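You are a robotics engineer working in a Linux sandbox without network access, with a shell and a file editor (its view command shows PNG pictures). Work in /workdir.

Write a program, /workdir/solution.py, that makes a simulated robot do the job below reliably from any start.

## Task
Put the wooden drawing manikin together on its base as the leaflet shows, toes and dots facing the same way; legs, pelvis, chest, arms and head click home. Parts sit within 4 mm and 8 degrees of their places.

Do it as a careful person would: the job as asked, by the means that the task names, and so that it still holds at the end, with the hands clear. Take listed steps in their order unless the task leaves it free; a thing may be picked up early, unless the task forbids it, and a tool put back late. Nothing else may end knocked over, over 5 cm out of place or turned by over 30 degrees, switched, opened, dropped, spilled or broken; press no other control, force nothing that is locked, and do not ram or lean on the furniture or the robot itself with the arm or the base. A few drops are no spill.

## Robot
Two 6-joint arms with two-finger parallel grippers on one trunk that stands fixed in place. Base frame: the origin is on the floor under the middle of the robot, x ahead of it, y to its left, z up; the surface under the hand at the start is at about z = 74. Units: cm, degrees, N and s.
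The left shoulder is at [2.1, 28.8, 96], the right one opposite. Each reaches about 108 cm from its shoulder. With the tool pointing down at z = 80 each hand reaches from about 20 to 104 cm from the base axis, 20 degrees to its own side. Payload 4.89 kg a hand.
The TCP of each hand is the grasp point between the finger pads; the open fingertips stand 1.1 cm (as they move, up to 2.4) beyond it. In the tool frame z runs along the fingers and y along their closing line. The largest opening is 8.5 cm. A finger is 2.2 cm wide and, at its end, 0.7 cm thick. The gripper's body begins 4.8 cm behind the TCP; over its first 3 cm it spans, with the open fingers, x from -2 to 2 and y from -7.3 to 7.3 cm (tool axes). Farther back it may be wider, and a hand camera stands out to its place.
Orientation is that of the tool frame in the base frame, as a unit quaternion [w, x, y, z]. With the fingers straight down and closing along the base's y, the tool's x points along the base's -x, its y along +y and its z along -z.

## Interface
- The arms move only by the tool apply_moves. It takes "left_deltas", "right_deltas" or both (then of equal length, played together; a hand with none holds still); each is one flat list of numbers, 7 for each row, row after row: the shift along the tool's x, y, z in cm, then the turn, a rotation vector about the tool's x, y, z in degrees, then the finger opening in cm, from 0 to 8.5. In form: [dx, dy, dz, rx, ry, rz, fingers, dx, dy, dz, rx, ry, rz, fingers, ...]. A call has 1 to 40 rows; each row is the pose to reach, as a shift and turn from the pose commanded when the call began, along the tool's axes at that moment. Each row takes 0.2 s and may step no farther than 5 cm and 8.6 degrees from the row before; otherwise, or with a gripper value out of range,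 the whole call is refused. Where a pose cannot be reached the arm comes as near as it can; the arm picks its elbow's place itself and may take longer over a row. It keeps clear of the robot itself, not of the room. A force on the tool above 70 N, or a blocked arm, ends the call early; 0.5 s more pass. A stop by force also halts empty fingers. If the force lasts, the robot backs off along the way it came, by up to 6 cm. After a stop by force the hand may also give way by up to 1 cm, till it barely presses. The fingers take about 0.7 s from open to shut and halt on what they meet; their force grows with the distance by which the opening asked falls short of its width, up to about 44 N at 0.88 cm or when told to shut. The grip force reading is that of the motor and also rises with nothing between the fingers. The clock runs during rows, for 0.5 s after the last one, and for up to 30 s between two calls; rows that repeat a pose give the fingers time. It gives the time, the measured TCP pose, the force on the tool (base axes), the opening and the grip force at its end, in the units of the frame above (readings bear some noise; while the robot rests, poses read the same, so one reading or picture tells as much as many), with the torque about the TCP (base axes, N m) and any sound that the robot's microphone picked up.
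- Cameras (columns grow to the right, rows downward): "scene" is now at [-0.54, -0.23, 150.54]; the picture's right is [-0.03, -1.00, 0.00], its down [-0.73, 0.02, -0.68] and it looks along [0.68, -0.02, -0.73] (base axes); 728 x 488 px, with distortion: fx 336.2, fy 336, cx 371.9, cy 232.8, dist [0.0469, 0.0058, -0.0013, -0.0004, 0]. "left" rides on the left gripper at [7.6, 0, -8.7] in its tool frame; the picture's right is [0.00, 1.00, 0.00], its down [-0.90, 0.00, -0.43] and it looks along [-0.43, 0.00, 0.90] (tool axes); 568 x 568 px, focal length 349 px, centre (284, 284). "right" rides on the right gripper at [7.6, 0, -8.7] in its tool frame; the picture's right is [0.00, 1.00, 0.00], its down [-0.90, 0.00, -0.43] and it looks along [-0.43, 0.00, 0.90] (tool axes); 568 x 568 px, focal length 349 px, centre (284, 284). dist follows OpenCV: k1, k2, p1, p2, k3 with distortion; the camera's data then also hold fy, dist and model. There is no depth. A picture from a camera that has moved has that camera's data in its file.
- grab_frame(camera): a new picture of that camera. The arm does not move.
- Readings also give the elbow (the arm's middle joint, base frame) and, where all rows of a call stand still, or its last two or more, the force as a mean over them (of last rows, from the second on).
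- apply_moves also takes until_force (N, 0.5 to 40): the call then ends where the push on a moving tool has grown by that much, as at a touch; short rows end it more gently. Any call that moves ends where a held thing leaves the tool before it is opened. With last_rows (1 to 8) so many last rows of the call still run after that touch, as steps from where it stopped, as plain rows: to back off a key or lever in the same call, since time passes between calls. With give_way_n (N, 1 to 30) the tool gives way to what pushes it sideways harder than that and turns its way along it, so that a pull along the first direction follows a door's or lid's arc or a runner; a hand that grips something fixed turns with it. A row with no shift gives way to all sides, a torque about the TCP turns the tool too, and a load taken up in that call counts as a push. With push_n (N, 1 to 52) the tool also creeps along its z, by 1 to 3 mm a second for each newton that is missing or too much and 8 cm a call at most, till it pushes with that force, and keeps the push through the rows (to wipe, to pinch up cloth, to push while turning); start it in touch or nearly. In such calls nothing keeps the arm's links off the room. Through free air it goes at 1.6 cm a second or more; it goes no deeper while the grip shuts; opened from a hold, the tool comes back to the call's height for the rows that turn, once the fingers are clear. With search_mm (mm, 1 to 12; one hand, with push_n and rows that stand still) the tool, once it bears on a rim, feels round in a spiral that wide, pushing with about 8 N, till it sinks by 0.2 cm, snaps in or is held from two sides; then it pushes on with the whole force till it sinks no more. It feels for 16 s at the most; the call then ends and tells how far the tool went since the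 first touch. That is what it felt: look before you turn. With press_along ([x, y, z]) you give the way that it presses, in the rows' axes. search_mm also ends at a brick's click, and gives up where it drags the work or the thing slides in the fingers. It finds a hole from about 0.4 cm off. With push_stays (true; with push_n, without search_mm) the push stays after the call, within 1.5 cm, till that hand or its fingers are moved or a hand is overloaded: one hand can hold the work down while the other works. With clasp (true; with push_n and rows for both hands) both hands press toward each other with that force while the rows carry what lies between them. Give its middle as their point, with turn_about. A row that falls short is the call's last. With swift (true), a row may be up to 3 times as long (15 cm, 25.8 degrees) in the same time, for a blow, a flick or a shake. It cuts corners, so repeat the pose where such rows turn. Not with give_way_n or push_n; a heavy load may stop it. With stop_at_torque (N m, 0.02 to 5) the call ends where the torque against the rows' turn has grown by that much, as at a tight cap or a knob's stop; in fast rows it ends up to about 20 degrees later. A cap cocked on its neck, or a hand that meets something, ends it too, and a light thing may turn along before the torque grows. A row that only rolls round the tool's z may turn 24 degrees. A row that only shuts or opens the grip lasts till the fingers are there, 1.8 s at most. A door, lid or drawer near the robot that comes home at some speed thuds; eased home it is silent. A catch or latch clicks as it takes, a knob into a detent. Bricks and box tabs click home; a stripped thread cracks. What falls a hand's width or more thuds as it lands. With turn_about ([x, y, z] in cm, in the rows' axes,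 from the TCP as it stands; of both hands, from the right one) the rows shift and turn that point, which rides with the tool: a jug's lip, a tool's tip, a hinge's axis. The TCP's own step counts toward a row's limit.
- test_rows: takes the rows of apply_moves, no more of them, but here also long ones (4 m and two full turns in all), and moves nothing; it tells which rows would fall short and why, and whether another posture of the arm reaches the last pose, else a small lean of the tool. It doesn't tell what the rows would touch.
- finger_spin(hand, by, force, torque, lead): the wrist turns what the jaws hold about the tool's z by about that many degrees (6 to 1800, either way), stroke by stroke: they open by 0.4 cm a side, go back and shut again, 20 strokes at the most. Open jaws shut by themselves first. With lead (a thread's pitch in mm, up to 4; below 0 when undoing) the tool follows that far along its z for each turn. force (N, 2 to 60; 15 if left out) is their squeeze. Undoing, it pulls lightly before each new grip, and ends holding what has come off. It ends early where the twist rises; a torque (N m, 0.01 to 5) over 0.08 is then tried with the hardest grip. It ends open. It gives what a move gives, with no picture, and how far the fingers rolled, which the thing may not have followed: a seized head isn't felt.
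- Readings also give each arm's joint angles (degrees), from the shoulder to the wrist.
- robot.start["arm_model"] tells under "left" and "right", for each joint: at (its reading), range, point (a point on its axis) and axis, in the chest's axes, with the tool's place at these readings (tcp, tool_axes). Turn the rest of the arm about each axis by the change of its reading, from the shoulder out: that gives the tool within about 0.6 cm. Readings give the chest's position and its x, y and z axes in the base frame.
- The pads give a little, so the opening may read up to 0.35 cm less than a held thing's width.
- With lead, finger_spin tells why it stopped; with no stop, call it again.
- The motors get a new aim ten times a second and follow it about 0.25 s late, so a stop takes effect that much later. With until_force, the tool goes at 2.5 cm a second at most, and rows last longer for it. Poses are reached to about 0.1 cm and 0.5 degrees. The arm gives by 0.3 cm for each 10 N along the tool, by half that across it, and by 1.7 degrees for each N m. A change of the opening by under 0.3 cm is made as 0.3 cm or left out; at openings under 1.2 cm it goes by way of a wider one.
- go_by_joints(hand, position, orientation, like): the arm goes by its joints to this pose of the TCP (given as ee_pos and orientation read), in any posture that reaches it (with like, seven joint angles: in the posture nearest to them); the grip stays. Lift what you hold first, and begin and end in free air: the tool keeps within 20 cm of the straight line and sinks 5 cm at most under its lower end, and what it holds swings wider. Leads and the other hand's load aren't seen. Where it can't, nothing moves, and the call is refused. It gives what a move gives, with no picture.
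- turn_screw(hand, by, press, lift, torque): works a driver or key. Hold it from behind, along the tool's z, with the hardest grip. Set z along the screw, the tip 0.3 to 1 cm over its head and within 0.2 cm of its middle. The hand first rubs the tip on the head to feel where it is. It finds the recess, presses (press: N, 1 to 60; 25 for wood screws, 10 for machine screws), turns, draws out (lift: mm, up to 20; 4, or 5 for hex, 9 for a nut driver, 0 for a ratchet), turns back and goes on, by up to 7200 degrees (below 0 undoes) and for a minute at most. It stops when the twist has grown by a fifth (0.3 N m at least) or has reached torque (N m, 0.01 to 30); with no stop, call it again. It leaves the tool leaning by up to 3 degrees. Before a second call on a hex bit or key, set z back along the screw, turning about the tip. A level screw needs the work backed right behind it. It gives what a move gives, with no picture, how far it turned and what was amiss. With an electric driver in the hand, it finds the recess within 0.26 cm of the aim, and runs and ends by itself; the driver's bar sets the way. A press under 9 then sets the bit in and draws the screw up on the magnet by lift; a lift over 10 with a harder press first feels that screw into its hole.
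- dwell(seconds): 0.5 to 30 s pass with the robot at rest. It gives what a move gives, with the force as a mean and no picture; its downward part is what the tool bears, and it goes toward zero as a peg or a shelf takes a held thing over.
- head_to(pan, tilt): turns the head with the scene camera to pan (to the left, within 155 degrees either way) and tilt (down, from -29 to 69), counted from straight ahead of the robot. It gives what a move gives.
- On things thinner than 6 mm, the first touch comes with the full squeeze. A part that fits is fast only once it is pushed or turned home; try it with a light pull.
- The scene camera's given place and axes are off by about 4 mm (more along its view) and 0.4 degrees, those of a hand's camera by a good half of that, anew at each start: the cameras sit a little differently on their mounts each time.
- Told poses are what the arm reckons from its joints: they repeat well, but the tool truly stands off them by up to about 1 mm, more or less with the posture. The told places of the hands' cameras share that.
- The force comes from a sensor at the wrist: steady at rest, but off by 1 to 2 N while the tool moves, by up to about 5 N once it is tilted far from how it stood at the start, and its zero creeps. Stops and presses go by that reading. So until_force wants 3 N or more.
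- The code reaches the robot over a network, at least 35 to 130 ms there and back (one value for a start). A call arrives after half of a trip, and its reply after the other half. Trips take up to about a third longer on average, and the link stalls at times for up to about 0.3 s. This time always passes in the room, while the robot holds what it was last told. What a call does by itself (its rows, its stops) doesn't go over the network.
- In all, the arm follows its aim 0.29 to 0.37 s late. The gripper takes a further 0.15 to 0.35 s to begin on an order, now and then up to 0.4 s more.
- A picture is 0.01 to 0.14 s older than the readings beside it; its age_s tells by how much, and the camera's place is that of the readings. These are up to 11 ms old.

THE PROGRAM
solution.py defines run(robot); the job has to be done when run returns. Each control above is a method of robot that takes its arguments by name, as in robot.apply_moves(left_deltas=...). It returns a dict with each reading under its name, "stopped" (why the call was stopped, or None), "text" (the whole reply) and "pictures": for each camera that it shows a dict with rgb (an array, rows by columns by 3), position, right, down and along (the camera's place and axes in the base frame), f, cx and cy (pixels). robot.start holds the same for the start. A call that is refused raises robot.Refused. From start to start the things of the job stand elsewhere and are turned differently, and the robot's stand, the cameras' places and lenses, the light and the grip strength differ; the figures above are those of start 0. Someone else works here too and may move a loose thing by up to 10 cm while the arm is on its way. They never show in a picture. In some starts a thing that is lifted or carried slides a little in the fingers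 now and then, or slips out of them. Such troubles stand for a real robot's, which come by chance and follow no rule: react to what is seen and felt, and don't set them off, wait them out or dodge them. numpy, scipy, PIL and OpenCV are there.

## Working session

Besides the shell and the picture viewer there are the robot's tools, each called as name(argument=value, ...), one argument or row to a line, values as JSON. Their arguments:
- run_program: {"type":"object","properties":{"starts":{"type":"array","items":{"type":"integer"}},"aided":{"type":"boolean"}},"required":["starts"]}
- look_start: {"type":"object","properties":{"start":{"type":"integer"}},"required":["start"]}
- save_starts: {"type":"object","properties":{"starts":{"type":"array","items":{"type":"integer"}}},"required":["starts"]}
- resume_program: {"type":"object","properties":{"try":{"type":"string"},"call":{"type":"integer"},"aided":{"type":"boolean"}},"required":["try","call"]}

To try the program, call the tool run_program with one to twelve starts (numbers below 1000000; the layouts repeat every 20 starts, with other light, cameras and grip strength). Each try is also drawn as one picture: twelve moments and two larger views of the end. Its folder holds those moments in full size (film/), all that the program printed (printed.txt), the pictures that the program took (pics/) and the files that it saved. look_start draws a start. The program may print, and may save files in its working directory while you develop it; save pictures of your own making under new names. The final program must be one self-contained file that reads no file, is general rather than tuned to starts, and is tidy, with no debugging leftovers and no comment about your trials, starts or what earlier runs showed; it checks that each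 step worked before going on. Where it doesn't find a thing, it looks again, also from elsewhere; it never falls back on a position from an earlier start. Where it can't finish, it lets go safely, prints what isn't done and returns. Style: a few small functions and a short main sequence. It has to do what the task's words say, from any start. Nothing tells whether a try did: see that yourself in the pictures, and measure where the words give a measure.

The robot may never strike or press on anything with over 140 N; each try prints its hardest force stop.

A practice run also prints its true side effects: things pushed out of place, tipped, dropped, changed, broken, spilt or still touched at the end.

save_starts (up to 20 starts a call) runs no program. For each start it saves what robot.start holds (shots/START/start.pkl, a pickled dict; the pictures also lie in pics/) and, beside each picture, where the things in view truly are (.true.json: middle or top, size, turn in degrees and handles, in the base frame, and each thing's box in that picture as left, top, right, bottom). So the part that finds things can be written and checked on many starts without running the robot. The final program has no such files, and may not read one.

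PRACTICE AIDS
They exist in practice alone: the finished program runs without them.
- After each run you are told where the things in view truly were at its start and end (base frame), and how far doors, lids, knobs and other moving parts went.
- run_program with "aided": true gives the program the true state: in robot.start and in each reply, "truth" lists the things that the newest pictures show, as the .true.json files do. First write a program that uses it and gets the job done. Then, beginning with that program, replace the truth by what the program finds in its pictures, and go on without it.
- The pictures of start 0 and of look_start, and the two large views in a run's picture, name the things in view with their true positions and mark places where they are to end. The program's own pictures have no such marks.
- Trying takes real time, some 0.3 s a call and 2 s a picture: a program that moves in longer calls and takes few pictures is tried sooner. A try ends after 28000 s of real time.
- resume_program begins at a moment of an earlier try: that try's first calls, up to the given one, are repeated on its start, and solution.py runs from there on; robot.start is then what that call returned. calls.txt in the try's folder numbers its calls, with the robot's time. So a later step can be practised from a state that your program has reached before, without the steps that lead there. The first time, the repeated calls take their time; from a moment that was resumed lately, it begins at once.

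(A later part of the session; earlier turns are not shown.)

```bash
cd /workdir && cat src/00_head.py src/10_parts.py src/20_arms.py
```

```text
"""Puts the wooden drawing manikin together on its base.

Every part has a small model, whose outline is fitted to the pictures of the hand cameras.
One hand stands a part up over its place, both cameras line it up, and it is pressed home.
Lengths are in cm, angles in degrees, and poses are 4 x 4 matrices in the robot's base frame.
"""
from collections import Counter, namedtuple
from contextlib import suppress
from copy import copy
from functools import cache
from itertools import chain, product, takewhile

import cv2
import numpy as np
from numpy.linalg import inv, norm
from scipy.spatial import Delaunay, cKDTree
from scipy.spatial.distance import cdist
from scipy.spatial.transform import Rotation

X, Y, UP = np.eye(3)
TABLE = 74.0
SIDE = {"left": 1, "right": -1}
OTHER = {"left": "right", "right": "left"}


class Trouble(Exception):
    """A step did not work out."""


# ---------------------------------------------------------------- poses

def unit(v):
    return np.asarray(v, float) / norm(v)


def pose(axes, origin):
    T = np.eye(4)
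    T[:3, :3], T[:3, 3] = axes, origin
    return T


def shift(v):
    return pose(np.eye(3), v)


def twist(v):
    """The pose of a shift and a rotation vector in radians."""
    return pose(Rotation.from_rotvec(v[3:]).as_matrix(), v[:3])


def untwist(T):
    return np.r_[T[:3, 3], Rotation.from_matrix(T[:3, :3]).as_rotvec()]


def turn(axis, angle):
    return twist(np.r_[0, 0, 0, unit(axis) * np.radians(angle)])


def apply(T, points):
    return np.asarray(points, float) @ T[:3, :3].T + T[:3, 3]


def apart(A, B):
    """The distance and the angle between two poses."""
    v = untwist(inv(A) @ B)
    return np.array([norm(v[:3]), np.degrees(norm(v[3:]))])


def heading(v):
    return np.degrees(np.arctan2(v[1], v[0]))


def frame(y, z, origin):
    """The pose with this z axis and a y axis as near to the given one as can be."""
    x = unit(np.cross(y, z))
    return pose(np.c_[x, np.cross(unit(z), x), unit(z)], origin)


# ---------------------------------------------------------------- the parts
# A part's axes are those of the finished figure: x to its left, y to its back, z up.

WOOD, STAINED, STEEL, HOLE, FINGER, NOTHING = range(6)
FACETS = 36


def lathe(*rings, power=2, facets=FACETS):
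    """The corners of rings (z, radius) or (z, x radius, y radius) round the z axis."""
    a = np.arange(facets) * 2 * np.pi / facets
    c, s = (np.sign(v) * np.abs(v) ** (2 / power) for v in (np.cos(a), np.sin(a)))
    return np.vstack([np.c_[ring[1] * c, ring[-1] * s, np.full(facets, ring[0])] for ring in rings])


def block(*levels):
    """The corners of rectangles (z, half width, y from, y to, bevel)."""
    return np.array([[s * x, y, z] for z, w, a, b, c in levels for s in (1, -1)
                     for x, y in ((w - c, a), (w, a + c), (w, b - c), (w - c, b))])


def ball(centre, r):
    return lathe(*[(r * np.sin(a), r * np.cos(a)) for a in np.linspace(-1.45, 1.45, 13)]) + centre


def limb(a, b, ra, rb, gap):
    length = norm(b - a)
    rings = (gap, .89 * ra), (gap + .32, ra), (length - gap - .32, rb), (length - gap, .89 * rb)
    return apply(frame(Y, b - a, a), lathe(*rings))


def leg(knee, hip):
    ankle, knee, hip = np.array([[0, 0, 1.92], knee, hip])
    foot = block((0, .78, -3.01, .85, .31), (.1, .86, -3.09, .93, .31), (.71, .86, -3.09, .93, .31),
                 (1.52, .6, -.9, .73, .3))
    cap = lathe((-.6, .73), (-.3, .91), (.28, .9), (.6, .72)) + hip
    pin = lathe((.6, .24), (1.33, .24), (1.5, .15)) + hip
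    wood = (foot, ball(ankle, .63), limb(ankle, knee, .66, .96, .6), ball(knee, .81),
            limb(knee, hip, .89, 1.17, .69), cap)
    return [(WOOD, piece) for piece in wood] + [(STEEL, pin)]


def arm(side, elbow, wrist):
    shoulder, elbow, wrist = np.array([[0, 0, 0], elbow, wrist])
    tenon = block((.6, .37, -.56, .56, .09), (2.17, .37, -.56, .56, .09), (2.26, .28, -.47, .47, 0))
    palm = lathe((.28, .6, .32), (.58, .75, .4), (2.07, .54, .29), (2.41, .37, .2))
    wood = (tenon[:, [2, 0, 1]] * [-side, 1, 1], ball(shoulder, .91), limb(shoulder, elbow, .84, .69, .56),
            ball(elbow, .67), limb(elbow, wrist, .73, .53, .55), ball(wrist, .49),
            apply(frame(Y, [.05, 0, side], wrist), palm))
    return [(WOOD, piece) for piece in wood]


Grip = namedtuple("Grip", "point grain width")


class Part:
    """A rigid part, made of convex pieces (stuff, corners).

    rests: the directions that may point up when it lies on the table.
    place: its origin in the base's axes when it is home; joint: where it meets the parts that bear it.
    entry: how far above its place it first meets them.
    grip: the point where it is held, its long direction and its thickness there.
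    slopes: the slopes of the hand with which it can be put on, best first.
    """

    def __init__(self, name, pieces, rests, place=(0, 0, 0), entry=0, grip=None, slopes=(), joint=(0, 0, 0),
                 is_round=False):
        self.name, self.pieces, self.place, self.entry = name, pieces, shift(place), entry
        self.grip, self.slopes, self.joint, self.is_round = grip, slopes, shift(joint), is_round
        skin = np.vstack([p + t * (np.roll(p, FACETS if len(p) > FACETS else 3, 0) - p)
                          for _, p in pieces for t in np.arange(0, 1, .125)])
        self.skin = skin[np.unique(np.round(skin / .35), axis=0, return_index=True)[1]]
        self.middle = (skin.min(0) + skin.max(0)) / 2
        self.top = skin[skin[:, 2] > skin[:, 2].max() - .01].mean(0)
        self.radius = norm(skin - self.middle, axis=1).max()
        self.rests = []
        for up in rests:
            T = inv(frame([1, 1, 1], up, self.middle))
            self.rests.append(shift(-UP * apply(T, skin)[:, 2].min()) @ T)


BASE = Part("base", [(STAINED, lathe((0, 6.37), (1.42, 6.37), (1.8, 6.01), facets=96)),
                     (HOLE, block((1.8, .88, -2.11, 1.93, 0)) + 1.5 * X),
                     (HOLE, block((1.8, .88, -4.71, -.67, 0)) - 1.5 * X)], [UP])
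POCKET_GRIPS = [Grip((4.37, 0, 1.8), Y, 4), Grip((-4.33, -2.3, 1.8), Y, 3.9)]
STRAIGHT_LEG = Part("straight leg", leg([-.05, 0, 7.91], [-.1, 0, 14.2]), [[-1, 0, .016], [1, 0, .03], [0, -1, .02]],
                    (1.5, 1, 1.2), .6, Grip((-.08, 0, 11.3), UP, 2.2), (45, 55, 35))
BENT_LEG = Part("bent leg", leg([.05, -.5, 8.11], [.1, 2.59, 14.2]), [[-1, 0, .03], [1, 0, .016], [0, -1, .18]],
                (-1.5, -1.6, 1.2), .6, Grip((.03, -.33, 6), (0, -.5, 6.19), 1.85), (45, 35, 55))
SECOND_GRIPS = {STRAIGHT_LEG: Grip((-.03, 0, 5.8), UP, 1.8), BENT_LEG: Grip((.07, .7, 10.5), (0, 3.09, 6.09), 2.1)}
PELVIS = Part("pelvis", [(WOOD, lathe((0, 2.31, 1.43), (.45, 2.69, 1.67), (1.4, 2.62, 1.62), (2.81, 1.96, 1.22), power=2.5)),
                         (STEEL, lathe((2.81, .52), (4.67, .52))),
                         (STEEL, block((4.67, .32, -.32, .32, .06), (5.66, .32, -.32, .32, .06), (5.72, .26, -.26, .26, 0))),
                         (HOLE, lathe((0, .29)) + 1.4 * X), (HOLE, lathe((0, .29)) - 1.4 * X)],
              [[0, 1, -.29], [0, -1, -.29], [0, 1, -.05], [0, -1, -.05], UP],
              (0, 1, 16), .9, Grip((0, 0, .85), UP, 5.35), (35, 25, 45))
WAIST = Part("waist ball", [(WOOD, lathe((0, 1.17), (.44, 1.42), (.95, 1.51), (1.46, 1.42), (1.9, 1.17))),
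                            (HOLE, lathe((1.9, .56))), (HOLE, lathe((0, .56)))], [UP, Y],
             (0, 1, 18.8), 2.9, Grip((0, 0, .95), UP, 3.0), (50, 60, 40), is_round=True)
CHEST = Part("chest", [(WOOD, lathe((0, 1.81, 1.13), (2.81, 2.73, 1.69), (4.88, 2.84, 1.78), (5.61, 2.29, 1.44), power=2.5)),
                       (WOOD, lathe((5.61, .73), (6.4, .66))), (STEEL, lathe((6.4, .28), (7.17, .28), (7.31, .18))),
                       (HOLE, block((0, .36, -.36, .36, 0)))],
             [[0, 1, .086], [0, -1, .086], UP, [1, 0, .05]], (0, 1, 20.7), 1.0, Grip((0, 0, 3.8), UP, 5.6), (45, 35, 55, 25))
STRAIGHT_ARM = Part("straight arm", arm(-1, [-1.09, 0, -5.08], [-1.11, 0, -9.38]), [[0, -1, .03], [0, 1, .03]],
                    (-3.9, 1, 25.43), 1.45, Grip((-.88, 0, -4.1), (1.09, 0, 5.08), 1.45), (5, -5), 1.7 * X)
BENT_ARM = Part("bent arm", arm(1, [4.83, 0, .44], [5.92, 0, 4.56]), [[-.02, -1, -.06], [-.02, 1, -.06]],
                (3.9, 1, 25.43), 1.45, Grip((1.2, 0, .11), (4.83, 0, .44), 1.7), (0,), -1.7 * X)
HEAD = Part("head", [(WOOD, lathe((0, .96), (1.23, 1.4), (2.59, 1.49), (3.45, 1.15), (3.71, .92), (3.97, .32))),
                     (HOLE, lathe((0, .3)))], [[0, 1, .07], UP], (0, 1, 27.1), .9, Grip((0, 0, 2.1), UP, 2.95),
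            (45, 35, 55, 25), is_round=True)
DOTS = {PELVIS: (0, -1.66, 1.24), CHEST: (0, -1.72, 3.45)}
ORDER = [STRAIGHT_LEG, BENT_LEG, PELVIS, WAIST, CHEST, BENT_ARM, STRAIGHT_ARM, HEAD]


@cache
def figure_of(count):
    """The base with so many parts on it, as one rigid thing."""
    pieces = [(stuff, np.maximum(apply(part.place, points), [-np.inf, -np.inf, 1.8]))
              for part in ORDER[:count] for stuff, points in part.pieces if stuff != HOLE]
    return Part("figure", BASE.pieces[:1] + BASE.pieces[1 + count:] + pieces, [UP]) if count else BASE


# ---------------------------------------------------------------- the robot's build

JOINT_RANGE = np.array([[-165, 165], [-90, 107], [12, 158], [-60, 267], [14, 163], [-170, 170]])
CAMERA = frame([-.903, 0, -.429], [-.429, 0, .903], [7.6, 0, -8.7])


def posture(hand, joints):
    """The points along an arm from the shoulder to the last joint, and the tool's pose."""
    s, q = SIDE[hand], np.radians(joints)
    out = np.array([np.cos(q[0]), -s * np.sin(q[0]), 0])
    inward = s * np.array([out[1], -out[0], 0])
    pitch = q[1] + q[2] - q[3]
    upper, lower, normal, link = (np.sin(a) * out + np.cos(a) * UP for a in (q[1], q[1] + q[2], pitch, pitch + np.pi / 2))
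    root = np.array([6, 42 * s, 96])
    elbow = root + 42.5 * upper
    wrist = elbow + 39.2 * lower
    hub = wrist + 13.4 * inward + 10 * link
    z = np.cos(q[4]) * inward - np.sin(q[4]) * normal
    x = s * np.sin(q[5]) * np.cross(z, link) - np.cos(q[5]) * link
    points = np.array([root + 13.8 * inward, elbow + 13.8 * inward, elbow, wrist, wrist + 13.4 * inward, hub])
    return points, pose(np.c_[x, np.cross(z, x), z], hub + 24.2 * z)


def joints_for(hand, T, spare=0):
    """The six joint angles that give a tool pose, or None if it can't be reached with so many degrees to spare."""
    s, x, z = SIDE[hand], T[:3, 0], T[:3, 2]
    hub = T[:3, 3] - 24.2 * z - [6, 42 * s, 96]
    bearing = np.arctan2(hub[1], hub[0]) + s * np.arcsin(13.4 / max(norm(hub[:2]), 13.4))
    out = np.array([np.cos(bearing), np.sin(bearing), 0])
    pitch = np.arctan2(-z @ out, -z[2])
    link = np.cos(pitch) * out - np.sin(pitch) * UP
    u, v = (hub - 10 * link) @ out, (hub - 10 * link)[2]
    bend = np.arccos(np.clip((u * u + v * v - 42.5 ** 2 - 39.2 ** 2) / (2 * 42.5 * 39.2), -1, 1))
    lean = np.arctan2(u, v) - np.arctan2(39.2 * np.sin(bend), 42.5 + 39.2 * np.cos(bend))
    swing = np.arccos(np.clip(s * (z[0] * out[1] - z[1] * out[0]), -1, 1))
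    roll = np.arctan2(s * x @ np.cross(z, link), -x @ link)
    q = np.degrees([-s * bearing, lean, bend, lean + bend - pitch, swing, roll])
    return q if np.all((q > JOINT_RANGE[:, 0] + spare * np.array([1, 1, 3, 1, .5, 1])) & (q < JOINT_RANGE[:, 1] - spare)) else None


def fingertip(opening):
    """How far the fingertips stand beyond the TCP."""
    return np.sqrt(5.7 ** 2 - (opening / 2 - .6) ** 2) - 3.3


def hand_balls(opening):
    """Balls (x, y, z, radius) that cover the hand, in the tool's axes."""
    tip, w = fingertip(opening), opening / 2
    finger = [(x, w + .36, tip - d, .36) for x in (-.8, 0, .8) for d in (.3, .9)]
    finger += [(x, w + .55, tip - d, .58) for x in (-.55, .55) for d in (1.6, 2.4, 3.2)]
    finger += [(0, w + 1.3, tip - 4.6, 1.5), (0, w + 2.2, tip - 6, 2), (0, w / 2 + 3.2, -6.5, 2.1), (0, 4.4, -8.5, 2.1)]
    body = [(0, 0, z, 4.2) for z in (-9.5, -13, -17, -21)] + [(0, 0, -26, 5), (5, 0, -11.5, 2.5), (8.1, 0, -9.8, 3)]
    return np.array(finger + [(x, -y, z, r) for x, y, z, r in finger] + body)


def arm_balls(hand, joints, tool_balls):
    """Balls that cover a whole arm, in the base frame."""
    points, T = posture(hand, joints)
    links = [np.c_[np.linspace(a, b, n), np.full(n, r)]
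             for a, b, n, r in zip(points, points[1:], (7, 3, 8, 4, 3), (6.5, 7, 5.2, 5.2, 5.2))]
    return np.vstack(links + [np.c_[apply(T, tool_balls[:, :3]), tool_balls[:, 3]]])


def hand_pieces(opening):
    """Convex pieces that hide as much from a camera as the hand does."""
    tip, w = fingertip(opening), opening / 2
    pad = block((tip + .08, 1.2, w - .12, w + .85, 0), (tip - 3.9, 1.3, w - .12, w + 1.6, 0))
    knuckle = block((tip - 3.7, 1.7, w - .12, w + 2.2, 0), (tip - 5.6, 2.1, w - .12, w + 3.6, 0), (-7.5, 2.1, .3, 6.5, 0))
    return [pad, knuckle, pad * [1, -1, 1], knuckle * [1, -1, 1]]
```

```bash
cd /workdir && cat src/30_vision.py src/40_rig.py
```

```text
# ---------------------------------------------------------------- fitting models to pictures

LYING = (1, 1, .15, 3, 3, 15)
STANDING = (.5, .5, .1, .3, .3, 3)
SETTLED = (.2, .2, .1, .3, .3, .5)
HELD = (.3, .3, .3, 2, 2, 2)
FIXED = (.02, .02, .02, .02, .02, .02)


class Body:
    """A part that is taken to be at a pose, give or take the spread (cm along and degrees about x, y and z)."""

    def __init__(self, part, at, spread):
        self.part, self.at = part, at
        self.guess = shift(apply(at, part.middle))
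        self.pivot = inv(at) @ self.guess
        self.spread = np.r_[spread[:3], np.radians(spread[3:])]
        self.match = 0


class View:
    """A picture, the pose of its camera, and the fingers that stand in it."""

    def __init__(self, picture, mount_error, fingers):
        self.rgb = picture["rgb"].astype(np.float32)
        self.camera = frame(picture["down"], picture["along"], picture["position"]) @ mount_error
        self.focal, self.centre = picture["f"], np.array([picture["cx"], picture["cy"]]) - .5
        self.fingers = [(FINGER, piece) for piece in fingers]

    def pixels(self, points):
        p = apply(inv(self.camera), points)
        return p[..., :2] / np.maximum(p[..., 2:], .5) * self.focal + self.centre

    def on_plane(self, pixels, z):
        """Where the rays through these pixels meet a level plane."""
        rays = np.insert((pixels - self.centre) / self.focal, 2, 1, -1) @ self.camera[:3, :3].T
        return self.camera[:3, 3] + rays * (z - self.camera[2, 3]) / np.minimum(rays[..., 2:], -.01)

    def inside(self, pixels, border=0):
        return np.all((pixels >= border) & (pixels <= np.array(self.rgb.shape[1::-1]) - 1 - border), -1)

    def facing(self, pieces, at):
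        """The pieces of a part at this pose, without the holes that are turned away."""
        eye = apply(inv(at), self.camera[:3, 3])
        return [(stuff, apply(at, points)) for stuff, points in pieces
                if stuff != HOLE or unit(eye - points[0])[2] * (1 if points[0, 2] else -1) > .2]

    def colours(self, pixels):
        return cv2.remap(self.rgb, pixels.astype(np.float32), None, cv2.INTER_LINEAR, borderMode=cv2.BORDER_REPLICATE)


def warmth(rgb):
    return np.log(rgb + 10) @ [1, .25, -1]


def paint(image, pixels, value):
    """Fills the convex hull of the pixels, and returns its corners' indices."""
    hull = cv2.convexHull(pixels.astype(np.float32), returnPoints=False)[:, 0]
    cv2.fillConvexPoly(image, np.round(pixels[hull] * 16).astype(np.int32), value, shift=4)
    return hull


def pick_out(image, pixels):
    at = np.clip(pixels + .5, 0, np.array(image.shape[1::-1]) - 1).astype(int)
    return image[at[..., 1], at[..., 0]]


def outline(view, bodies):
    """Points on the outlines that should show: rows of position, normal in the picture, stuff, stuff behind, body."""
    eye = view.camera[:3, 3]
    pieces = [(stuff, points, -1) for stuff, points in view.fingers]
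    pieces += [(*piece, k) for k, body in enumerate(bodies) for piece in view.facing(body.part.pieces, body.at)]
    base = [k for k, body in enumerate(bodies) if body.part not in ORDER]
    pieces.sort(key=lambda p: -np.inf if p[2] in base and p[0] in (STAINED, HOLE) else -norm(p[1].mean(0) - eye))
    stuffs = np.array([p[0] for p in pieces] + [NOTHING])
    owner = np.full(view.rgb.shape[:2], -1, np.int32)
    hulls = [world[paint(owner, view.pixels(world), i)] for i, (_, world, _) in enumerate(pieces)]
    rows = [np.zeros((0, 8))]
    for i, ((stuff, _, k), hull) in enumerate(zip(pieces, hulls)):
        if stuff == FINGER:
            continue
        loop = np.vstack([hull, hull[:1]])
        sides = np.diff(view.pixels(loop), axis=0)
        ends = np.r_[0, np.cumsum(norm(sides, axis=1))]
        s = np.arange(.5, min(ends[-1], 3000), 6 if stuff == STAINED else 3)
        points = np.transpose([np.interp(s, ends, c) for c in loop.T])
        j = np.searchsorted(ends, s) - 1
        normals, at = sides[j, ::-1] * [1, -1] / np.diff(ends)[j, None], view.pixels(points)
        near, far = (stuffs[pick_out(owner, at + d * normals)] for d in (1.5, 3.5))
        clear = np.isin(near, (WOOD, STAINED) if stuff == HOLE else (NOTHING, STAINED, HOLE))
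        seen = view.inside(at, 6) & (pick_out(owner, at - 1.5 * normals) == i) & clear & (near == far)
        if base and k not in base:
            x, y, z = apply(inv(bodies[base[0]].at), points).T
            seen &= (z > 1.9) | (np.hypot(x, y) > 6.4)
        rows.append(np.c_[points, normals, np.full(len(s), stuff), near, np.full(len(s), k)][seen])
    return np.vstack(rows)


def edge_offsets(view, rows, reach):
    """How many pixels outside of each outline point the picture has a fitting edge; NaN where it has none."""
    normals, stuff, behind = rows[:, None, 3:5], rows[:, 5:6], rows[:, 6:7]
    steps = np.arange(-reach - 3, reach + 3.1, .5)
    line = view.pixels(rows[:, None, :3]) + steps[:, None] * normals
    rgb = np.mean([view.colours(line + a * normals[..., ::-1] * [1, -1]) for a in (-1, 0, 1)], 0)
    slope = norm(rgb[:, 8:-4] + rgb[:, 7:-5] - rgb[:, 5:-7] - rgb[:, 4:-8], axis=2) / 2
    within, without = rgb[:, 1:-11], rgb[:, 11:-1]
    brighter = within.sum(2) > without.sum(2)
    warmer = np.clip((warmth(within) - warmth(without)) / .15, 0, 1)
    yellower = np.clip(np.log((within + 10) / (without + 10)) @ [-1, 2, -1] / .1, 0, 1)
    score = slope * np.select([stuff == HOLE, stuff == STEEL, stuff == STAINED, behind == NOTHING],
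                              [~brighter, .6, warmer, np.maximum(warmer, yellower)], np.maximum(brighter, yellower))
    score = score[:, 1:-1] * (slope[:, 1:-1] >= np.maximum(slope[:, 2:], slope[:, :-2]))
    best, each = (score / (1 + (steps[7:-7] / reach) ** 2)).argmax(1), np.arange(len(rows))
    a, b, c = (slope[each, best + i] for i in range(3))
    return np.where(score[each, best] > 14, steps[7 + best] + .25 * (a - c) / np.minimum(a - 2 * b + c, -1e-3), np.nan)


def fit(bodies, views, reaches=(18, 12, 8, 5, 3, 2, 2), mount_spread=1e-4):
    """Moves the bodies till their outlines lie on the pictures' edges, and notes what share of each does.

    Each camera may be off a little, and all alike by mount_spread; that shared error is returned.
    """
    told = [view.camera for view in views]
    spread = np.concatenate([b.spread for b in bodies] + [np.repeat([.05, .001], 3)] * len(views)
                            + [np.repeat([1, .02], 3) * mount_spread])
    state = np.zeros((len(spread) // 6, 6))
    for reach in reaches:
        state[:len(bodies)] = [untwist(inv(b.guess) @ b.at @ b.pivot) for b in bodies]
        lhs, rhs = np.diag(spread ** -2), -state.ravel() / spread ** 2
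        tally = np.zeros((2, len(bodies)))
        for v, view in enumerate(views, len(bodies)):
            rows = outline(view, bodies)
            if not len(rows):
                continue
            offsets, which = edge_offsets(view, rows, reach), rows[:, 7].astype(int)
            tally += [np.bincount(which, w, len(bodies)) for w in (np.abs(offsets) < 1, None)]
            p, normals = apply(inv(view.camera), rows[:, :3]), rows[:, 3:5]
            pull = np.c_[normals, -(normals * p[:, :2]).sum(1) / p[:, 2]] * view.focal / p[:, 2:]
            J = np.zeros((len(rows),) + state.shape)
            J[:, v] = J[:, -1] = -np.c_[pull, np.cross(p, pull)]
            for k, body in enumerate(bodies):
                M, own = inv(body.at @ body.pivot) @ view.camera, which == k
                local = pull[own] @ M[:3, :3].T
                J[own, k] = np.c_[local, np.cross(apply(M, p[own]), local)]
            J = J.reshape(len(rows), -1)
            weight = np.nan_to_num(2 / (1 + (offsets / max(.5, reach / 4)) ** 2))
            lhs, rhs = lhs + J.T @ (J * weight[:, None]), rhs + J.T @ (weight * np.nan_to_num(offsets))
        step = np.linalg.solve(lhs, rhs).reshape(state.shape)
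        state += step
        for k, body in enumerate(bodies):
            body.at = body.at @ body.pivot @ twist(step[k]) @ inv(body.pivot)
            body.match = tally[0, k] / max(tally[1, k], 15)
        for v, (view, camera) in enumerate(zip(views, told), len(bodies)):
            view.camera = camera @ twist(state[v] + state[-1])
    for view, camera in zip(views, told):
        view.camera = camera
    return twist(state[-1])


def search(body, others, views, motions):
    """The few of many motions that bring a body's outline onto the most edges, each unlike the better ones."""
    scores = np.zeros(len(motions))
    for view in views:
        rows = outline(view, [body] + others)
        rows = rows[(rows[:, 7] == 0) & (rows[:, 5] != HOLE)][::3]
        rgb = cv2.GaussianBlur(view.rgb, (0, 0), 1.5)
        slopes = np.stack(np.gradient(np.dstack([rgb.mean(2) / 3, warmth(rgb) / .015]), axis=(1, 0)), -1)
        slopes *= ~cover(view, view.fingers)[..., None, None] / np.hypot(norm(slopes, axis=-1, keepdims=True), 1)
        for some in np.array_split(np.arange(len(motions)), 40):
            points = rows[:, :3] @ motions[some, :3, :3].transpose(0, 2, 1) + motions[some, None, :3, 3]
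            light, warm = np.einsum("mpcd,pd->cmp", pick_out(slopes, view.pixels(points)), rows[:, 3:5])
            scores[some] += (light ** 4 - warm ** 3).sum(1)
    ranked = motions[np.argsort(-scores)[:500]]
    marks = np.array([apply(motion @ body.at, body.part.skin[::50]) for motion in ranked])
    return [ranked[k] for k in range(len(ranked)) if np.all(norm(marks[:k] - marks[k], axis=2).max(1) > .3)][:3]


# ---------------------------------------------------------------- moving and looking

DETOURS = [(0, 0, 0), (0, 0, 8), (0, 0, 18), (0, 0, 30), (-14, 0, 8), (0, 16, 8), (0, -16, 8), (-24, 0, 22)]
ALL_ROUND = np.array([0, 30, -30, 60, -60, 90, -90, 120, -120, 150, -150, 180])


class Rig:
    """The robot, and what it knows of the things round it."""

    def __init__(self, robot):
        self.robot, self.reading, self.heard = robot, robot.start, ""
        self.asked = dict.fromkeys(SIDE, 8.5)
        self.commanded = {hand: (self.tool(hand), 1) for hand in SIDE}
        self.mount_error = dict.fromkeys(SIDE, np.eye(4))
        self.loose, self.held, self.lay = {}, {}, {}
        self.base, self.done, self.faults = None, 0, []
        self.leaflets, self.work_area = np.zeros((0, 3)), None

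    def figure(self, spread=STANDING):
        return Body(figure_of(self.done), self.base, spread)

    def things(self):
        return self.loose if self.base is None else {**self.loose, figure_of(self.done): self.base}

    def tool(self, hand):
        w, x, y, z = self.reading[hand + "_orientation"]
        return pose(Rotation.from_quat([x, y, z, w]).as_matrix(), self.reading[hand + "_ee_pos"])

    def joints(self, hand):
        return np.delete(self.reading[hand + "_joint angles"], 2)

    def opening(self, hand):
        return self.reading[hand + "_gripper_width"]

    def play(self, hand, poses, **options):
        """Takes the tool through poses that lie a row apart; False if it was stopped.

        Rows count from the commanded pose. The readings scatter round it, so it is kept as their running mean.
        """
        for first in range(0, len(poses), 22):
            some, (commanded, count) = poses[first:first + 22], self.commanded[hand]
            steps = [untwist(inv(commanded) @ T) for T in some + some[-1:] * 2]
            rows = [np.r_[v[:3], np.degrees(v[3:]), self.asked[hand]] for v in steps]
            try:
                self.reading = self.robot.apply_moves(**{hand + "_deltas": np.ravel(rows).tolist()}, **options)
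            except self.robot.Refused as refusal:
                raise Trouble(f"a move was refused: {refusal}")
            self.heard += str(self.reading.get("heard", ""))
            on_course = not self.reading["stopped"] and np.all(apart(some[-1], self.tool(hand)) < [.3, 1.5])
            count = min(count + 1, 12) if on_course else 1
            self.commanded[hand] = some[-1] @ twist(untwist(inv(some[-1]) @ self.tool(hand)) / count), count
            if hand in self.held and self.opening(hand) < .7:
                raise Trouble(f"the {self.held.pop(hand)[0].name} is no longer in the fingers")
            if self.reading["stopped"]:
                return False
        return True

    def glide(self, hand, goal, step=1.5, **options):
        """Takes the tool along a straight line; False if it was stopped."""
        start = self.commanded[hand][0]
        count = int(np.max(apart(start, goal) / [step, 3])) + 1
        way = untwist(inv(start) @ goal)
        return self.play(hand, [start @ twist(way * (k + 1) / count) for k in range(count)], **options)

    def nudge(self, hand, by, **options):
        return self.glide(hand, shift(by) @ self.commanded[hand][0], **options)

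    def set_fingers(self, hand, opening):
        self.asked[hand] = float(np.clip(opening, 0, 8.5))
        self.play(hand, [self.commanded[hand][0]] * 2)

    def look(self, hand):
        picture = self.robot.grab_frame(camera=hand)["pictures"][hand]
        fingers = [apply(self.tool(h), piece) for h in SIDE for piece in hand_pieces(self.opening(h))]
        ahead = [piece for piece in fingers if np.min((piece - picture["position"]) @ picture["along"]) > 1]
        return View(picture, self.mount_error[hand], ahead)

    def load(self, hand):
        """Balls that cover a hand and what it holds."""
        balls = hand_balls(self.opening(hand))
        if hand in self.held:
            part, in_hand = self.held[hand]
            balls = np.vstack([balls, np.insert(apply(in_hand, part.skin[::9]), 3, .3, 1)])
        return balls

    def room(self, hand, ignore=None, other_joints=None, berth=0):
        """A function that tells how much room an arm has at given joint angles, with given balls for its hand.

        The figure counts as wider by the berth.
        """
        things = [apply(at, part.skin) for part, at in self.things().items() if part is not ignore]
        things += [apply(self.base @ part.place, part.skin[::9]) + berth * side
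                   for part in ORDER[:self.done] for side in (X, -X, Y, -Y, UP) if berth]
        tree = cKDTree(np.vstack([self.leaflets, [0, 0, 0], *things]))
        other = np.zeros((1, 4)) if other_joints is None else arm_balls(OTHER[hand], other_joints, self.load(OTHER[hand]))

        def gap(joints, tool_balls):
            if joints is None:
                return -np.inf
            balls = arm_balls(hand, joints, tool_balls)
            return np.min([tree.query(balls[:, :3], distance_upper_bound=11)[0], balls[:, 2] - TABLE + .3,
                           np.min(cdist(balls[:, :3], other[:, :3]) - 1.4 * other[:, 3], 1)] - balls[:, 3])
        return gap

    def route(self, hand, goal):
        """Tool poses along a clear way to the goal, the closer together the less room there is, or None."""
        start, gap, balls = self.tool(hand), self.room(hand, None, self.joints(OTHER[hand])), self.load(hand)
        end_gaps = np.array([gap(self.joints(hand), balls), gap(joints_for(hand, goal), balls)])
        stops = [shift(by) @ T for T in (start, goal) for by in DETOURS + [-9 * T[:3, 2]]]
        angles = [self.joints(hand)] + [joints_for(hand, T) for T in stops[1:]]

        def between(i, j, straight, share):
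            T = posture(hand, angles[i] + share * (angles[j] - angles[i]))[1]
            return pose(T[:3, :3], (stops[i] + share * (stops[j] - stops[i]))[:3, 3]) if straight else T

        @cache
        def stretch(i, j, straight):
            poses, share, last = [], 0, angles[i]
            while share < 1:
                T = between(i, j, straight, share)
                q = joints_for(hand, T)
                room = gap(q, balls)
                if room < min(2, *(end_gaps - .3 + .2 * norm((T - [start, goal])[:, :3, 3], axis=1))) or norm(q - last) > 30:
                    return None
                poses, last = poses + [T], q
                length = 100 * np.max(apart(T, between(i, j, straight, share + .01)) / [1, 1.8])
                share += min(np.clip(room, .5, 3.8) / (length + .01), 10 / (np.abs(angles[j] - angles[i]).max() + .01))
            return poses

        def cost(path):
            points = np.array([stops[i][:3, 3] for i in path])
            off_table = (self.work_area.find_simplex(points[:, :2]) < 0).sum() if hand in self.held else 0
            return norm(np.diff(points, axis=0), axis=1).sum() + 30 * off_table

        n, usable = len(stops) // 2, [i for i, q in enumerate(angles) if q is not None and end_gaps[1] > 0]
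        paths = [list(dict.fromkeys([0, i, j, n])) for i, j in product(usable, usable) if i < n <= j]
        for straight, path in product((True, False), sorted(paths, key=cost)):
            if all(stretch(i, j, straight) for i, j in zip(path, path[1:])):
                return [T for i, j in zip(path, path[1:]) for T in stretch(i, j, straight)][1:] + [goal]
        return None

    def travel(self, hand, goal, poses=None):
        """Takes the tool through free air to the goal."""
        poses = poses or self.route(hand, goal)
        if poses is None:
            raise Trouble(f"the {hand} hand has no clear way")
        if not self.play(hand, poses) or np.any(apart(self.tool(hand), goal) > [1, 3]):
            raise Trouble(f"the {hand} hand did not arrive: {self.reading['stopped']}")

    def park(self, hand):
        rest = frame(Y, -UP, [50, 48 * SIDE[hand], TABLE + 30])
        if np.any(apart(self.tool(hand), rest) > [2, 5]):
            self.travel(hand, rest)

    def view_of(self, hand, target, distances, bearings, dips):
        """Looks at the target with an empty hand's camera, from the first of these places that it can get to."""
        gap = self.room(hand, None, self.joints(OTHER[hand]))
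        for distance, bearing, dip in product(distances, bearings, dips):
            look = turn(UP, bearing) @ turn(Y, dip)
            goal = shift(target) @ look @ shift(-distance * X) @ turn(Y, -13) @ frame(UP, X, 0) @ inv(CAMERA)
            if gap(joints_for(hand, goal), hand_balls(8.5)) > 2 and (poses := self.route(hand, goal)):
                self.travel(hand, goal, poses)
                if self.asked[hand] < 8.5:
                    self.set_fingers(hand, 8.5)
                return self.look(hand)
        raise Trouble(f"the {hand} camera can't get a view")
```

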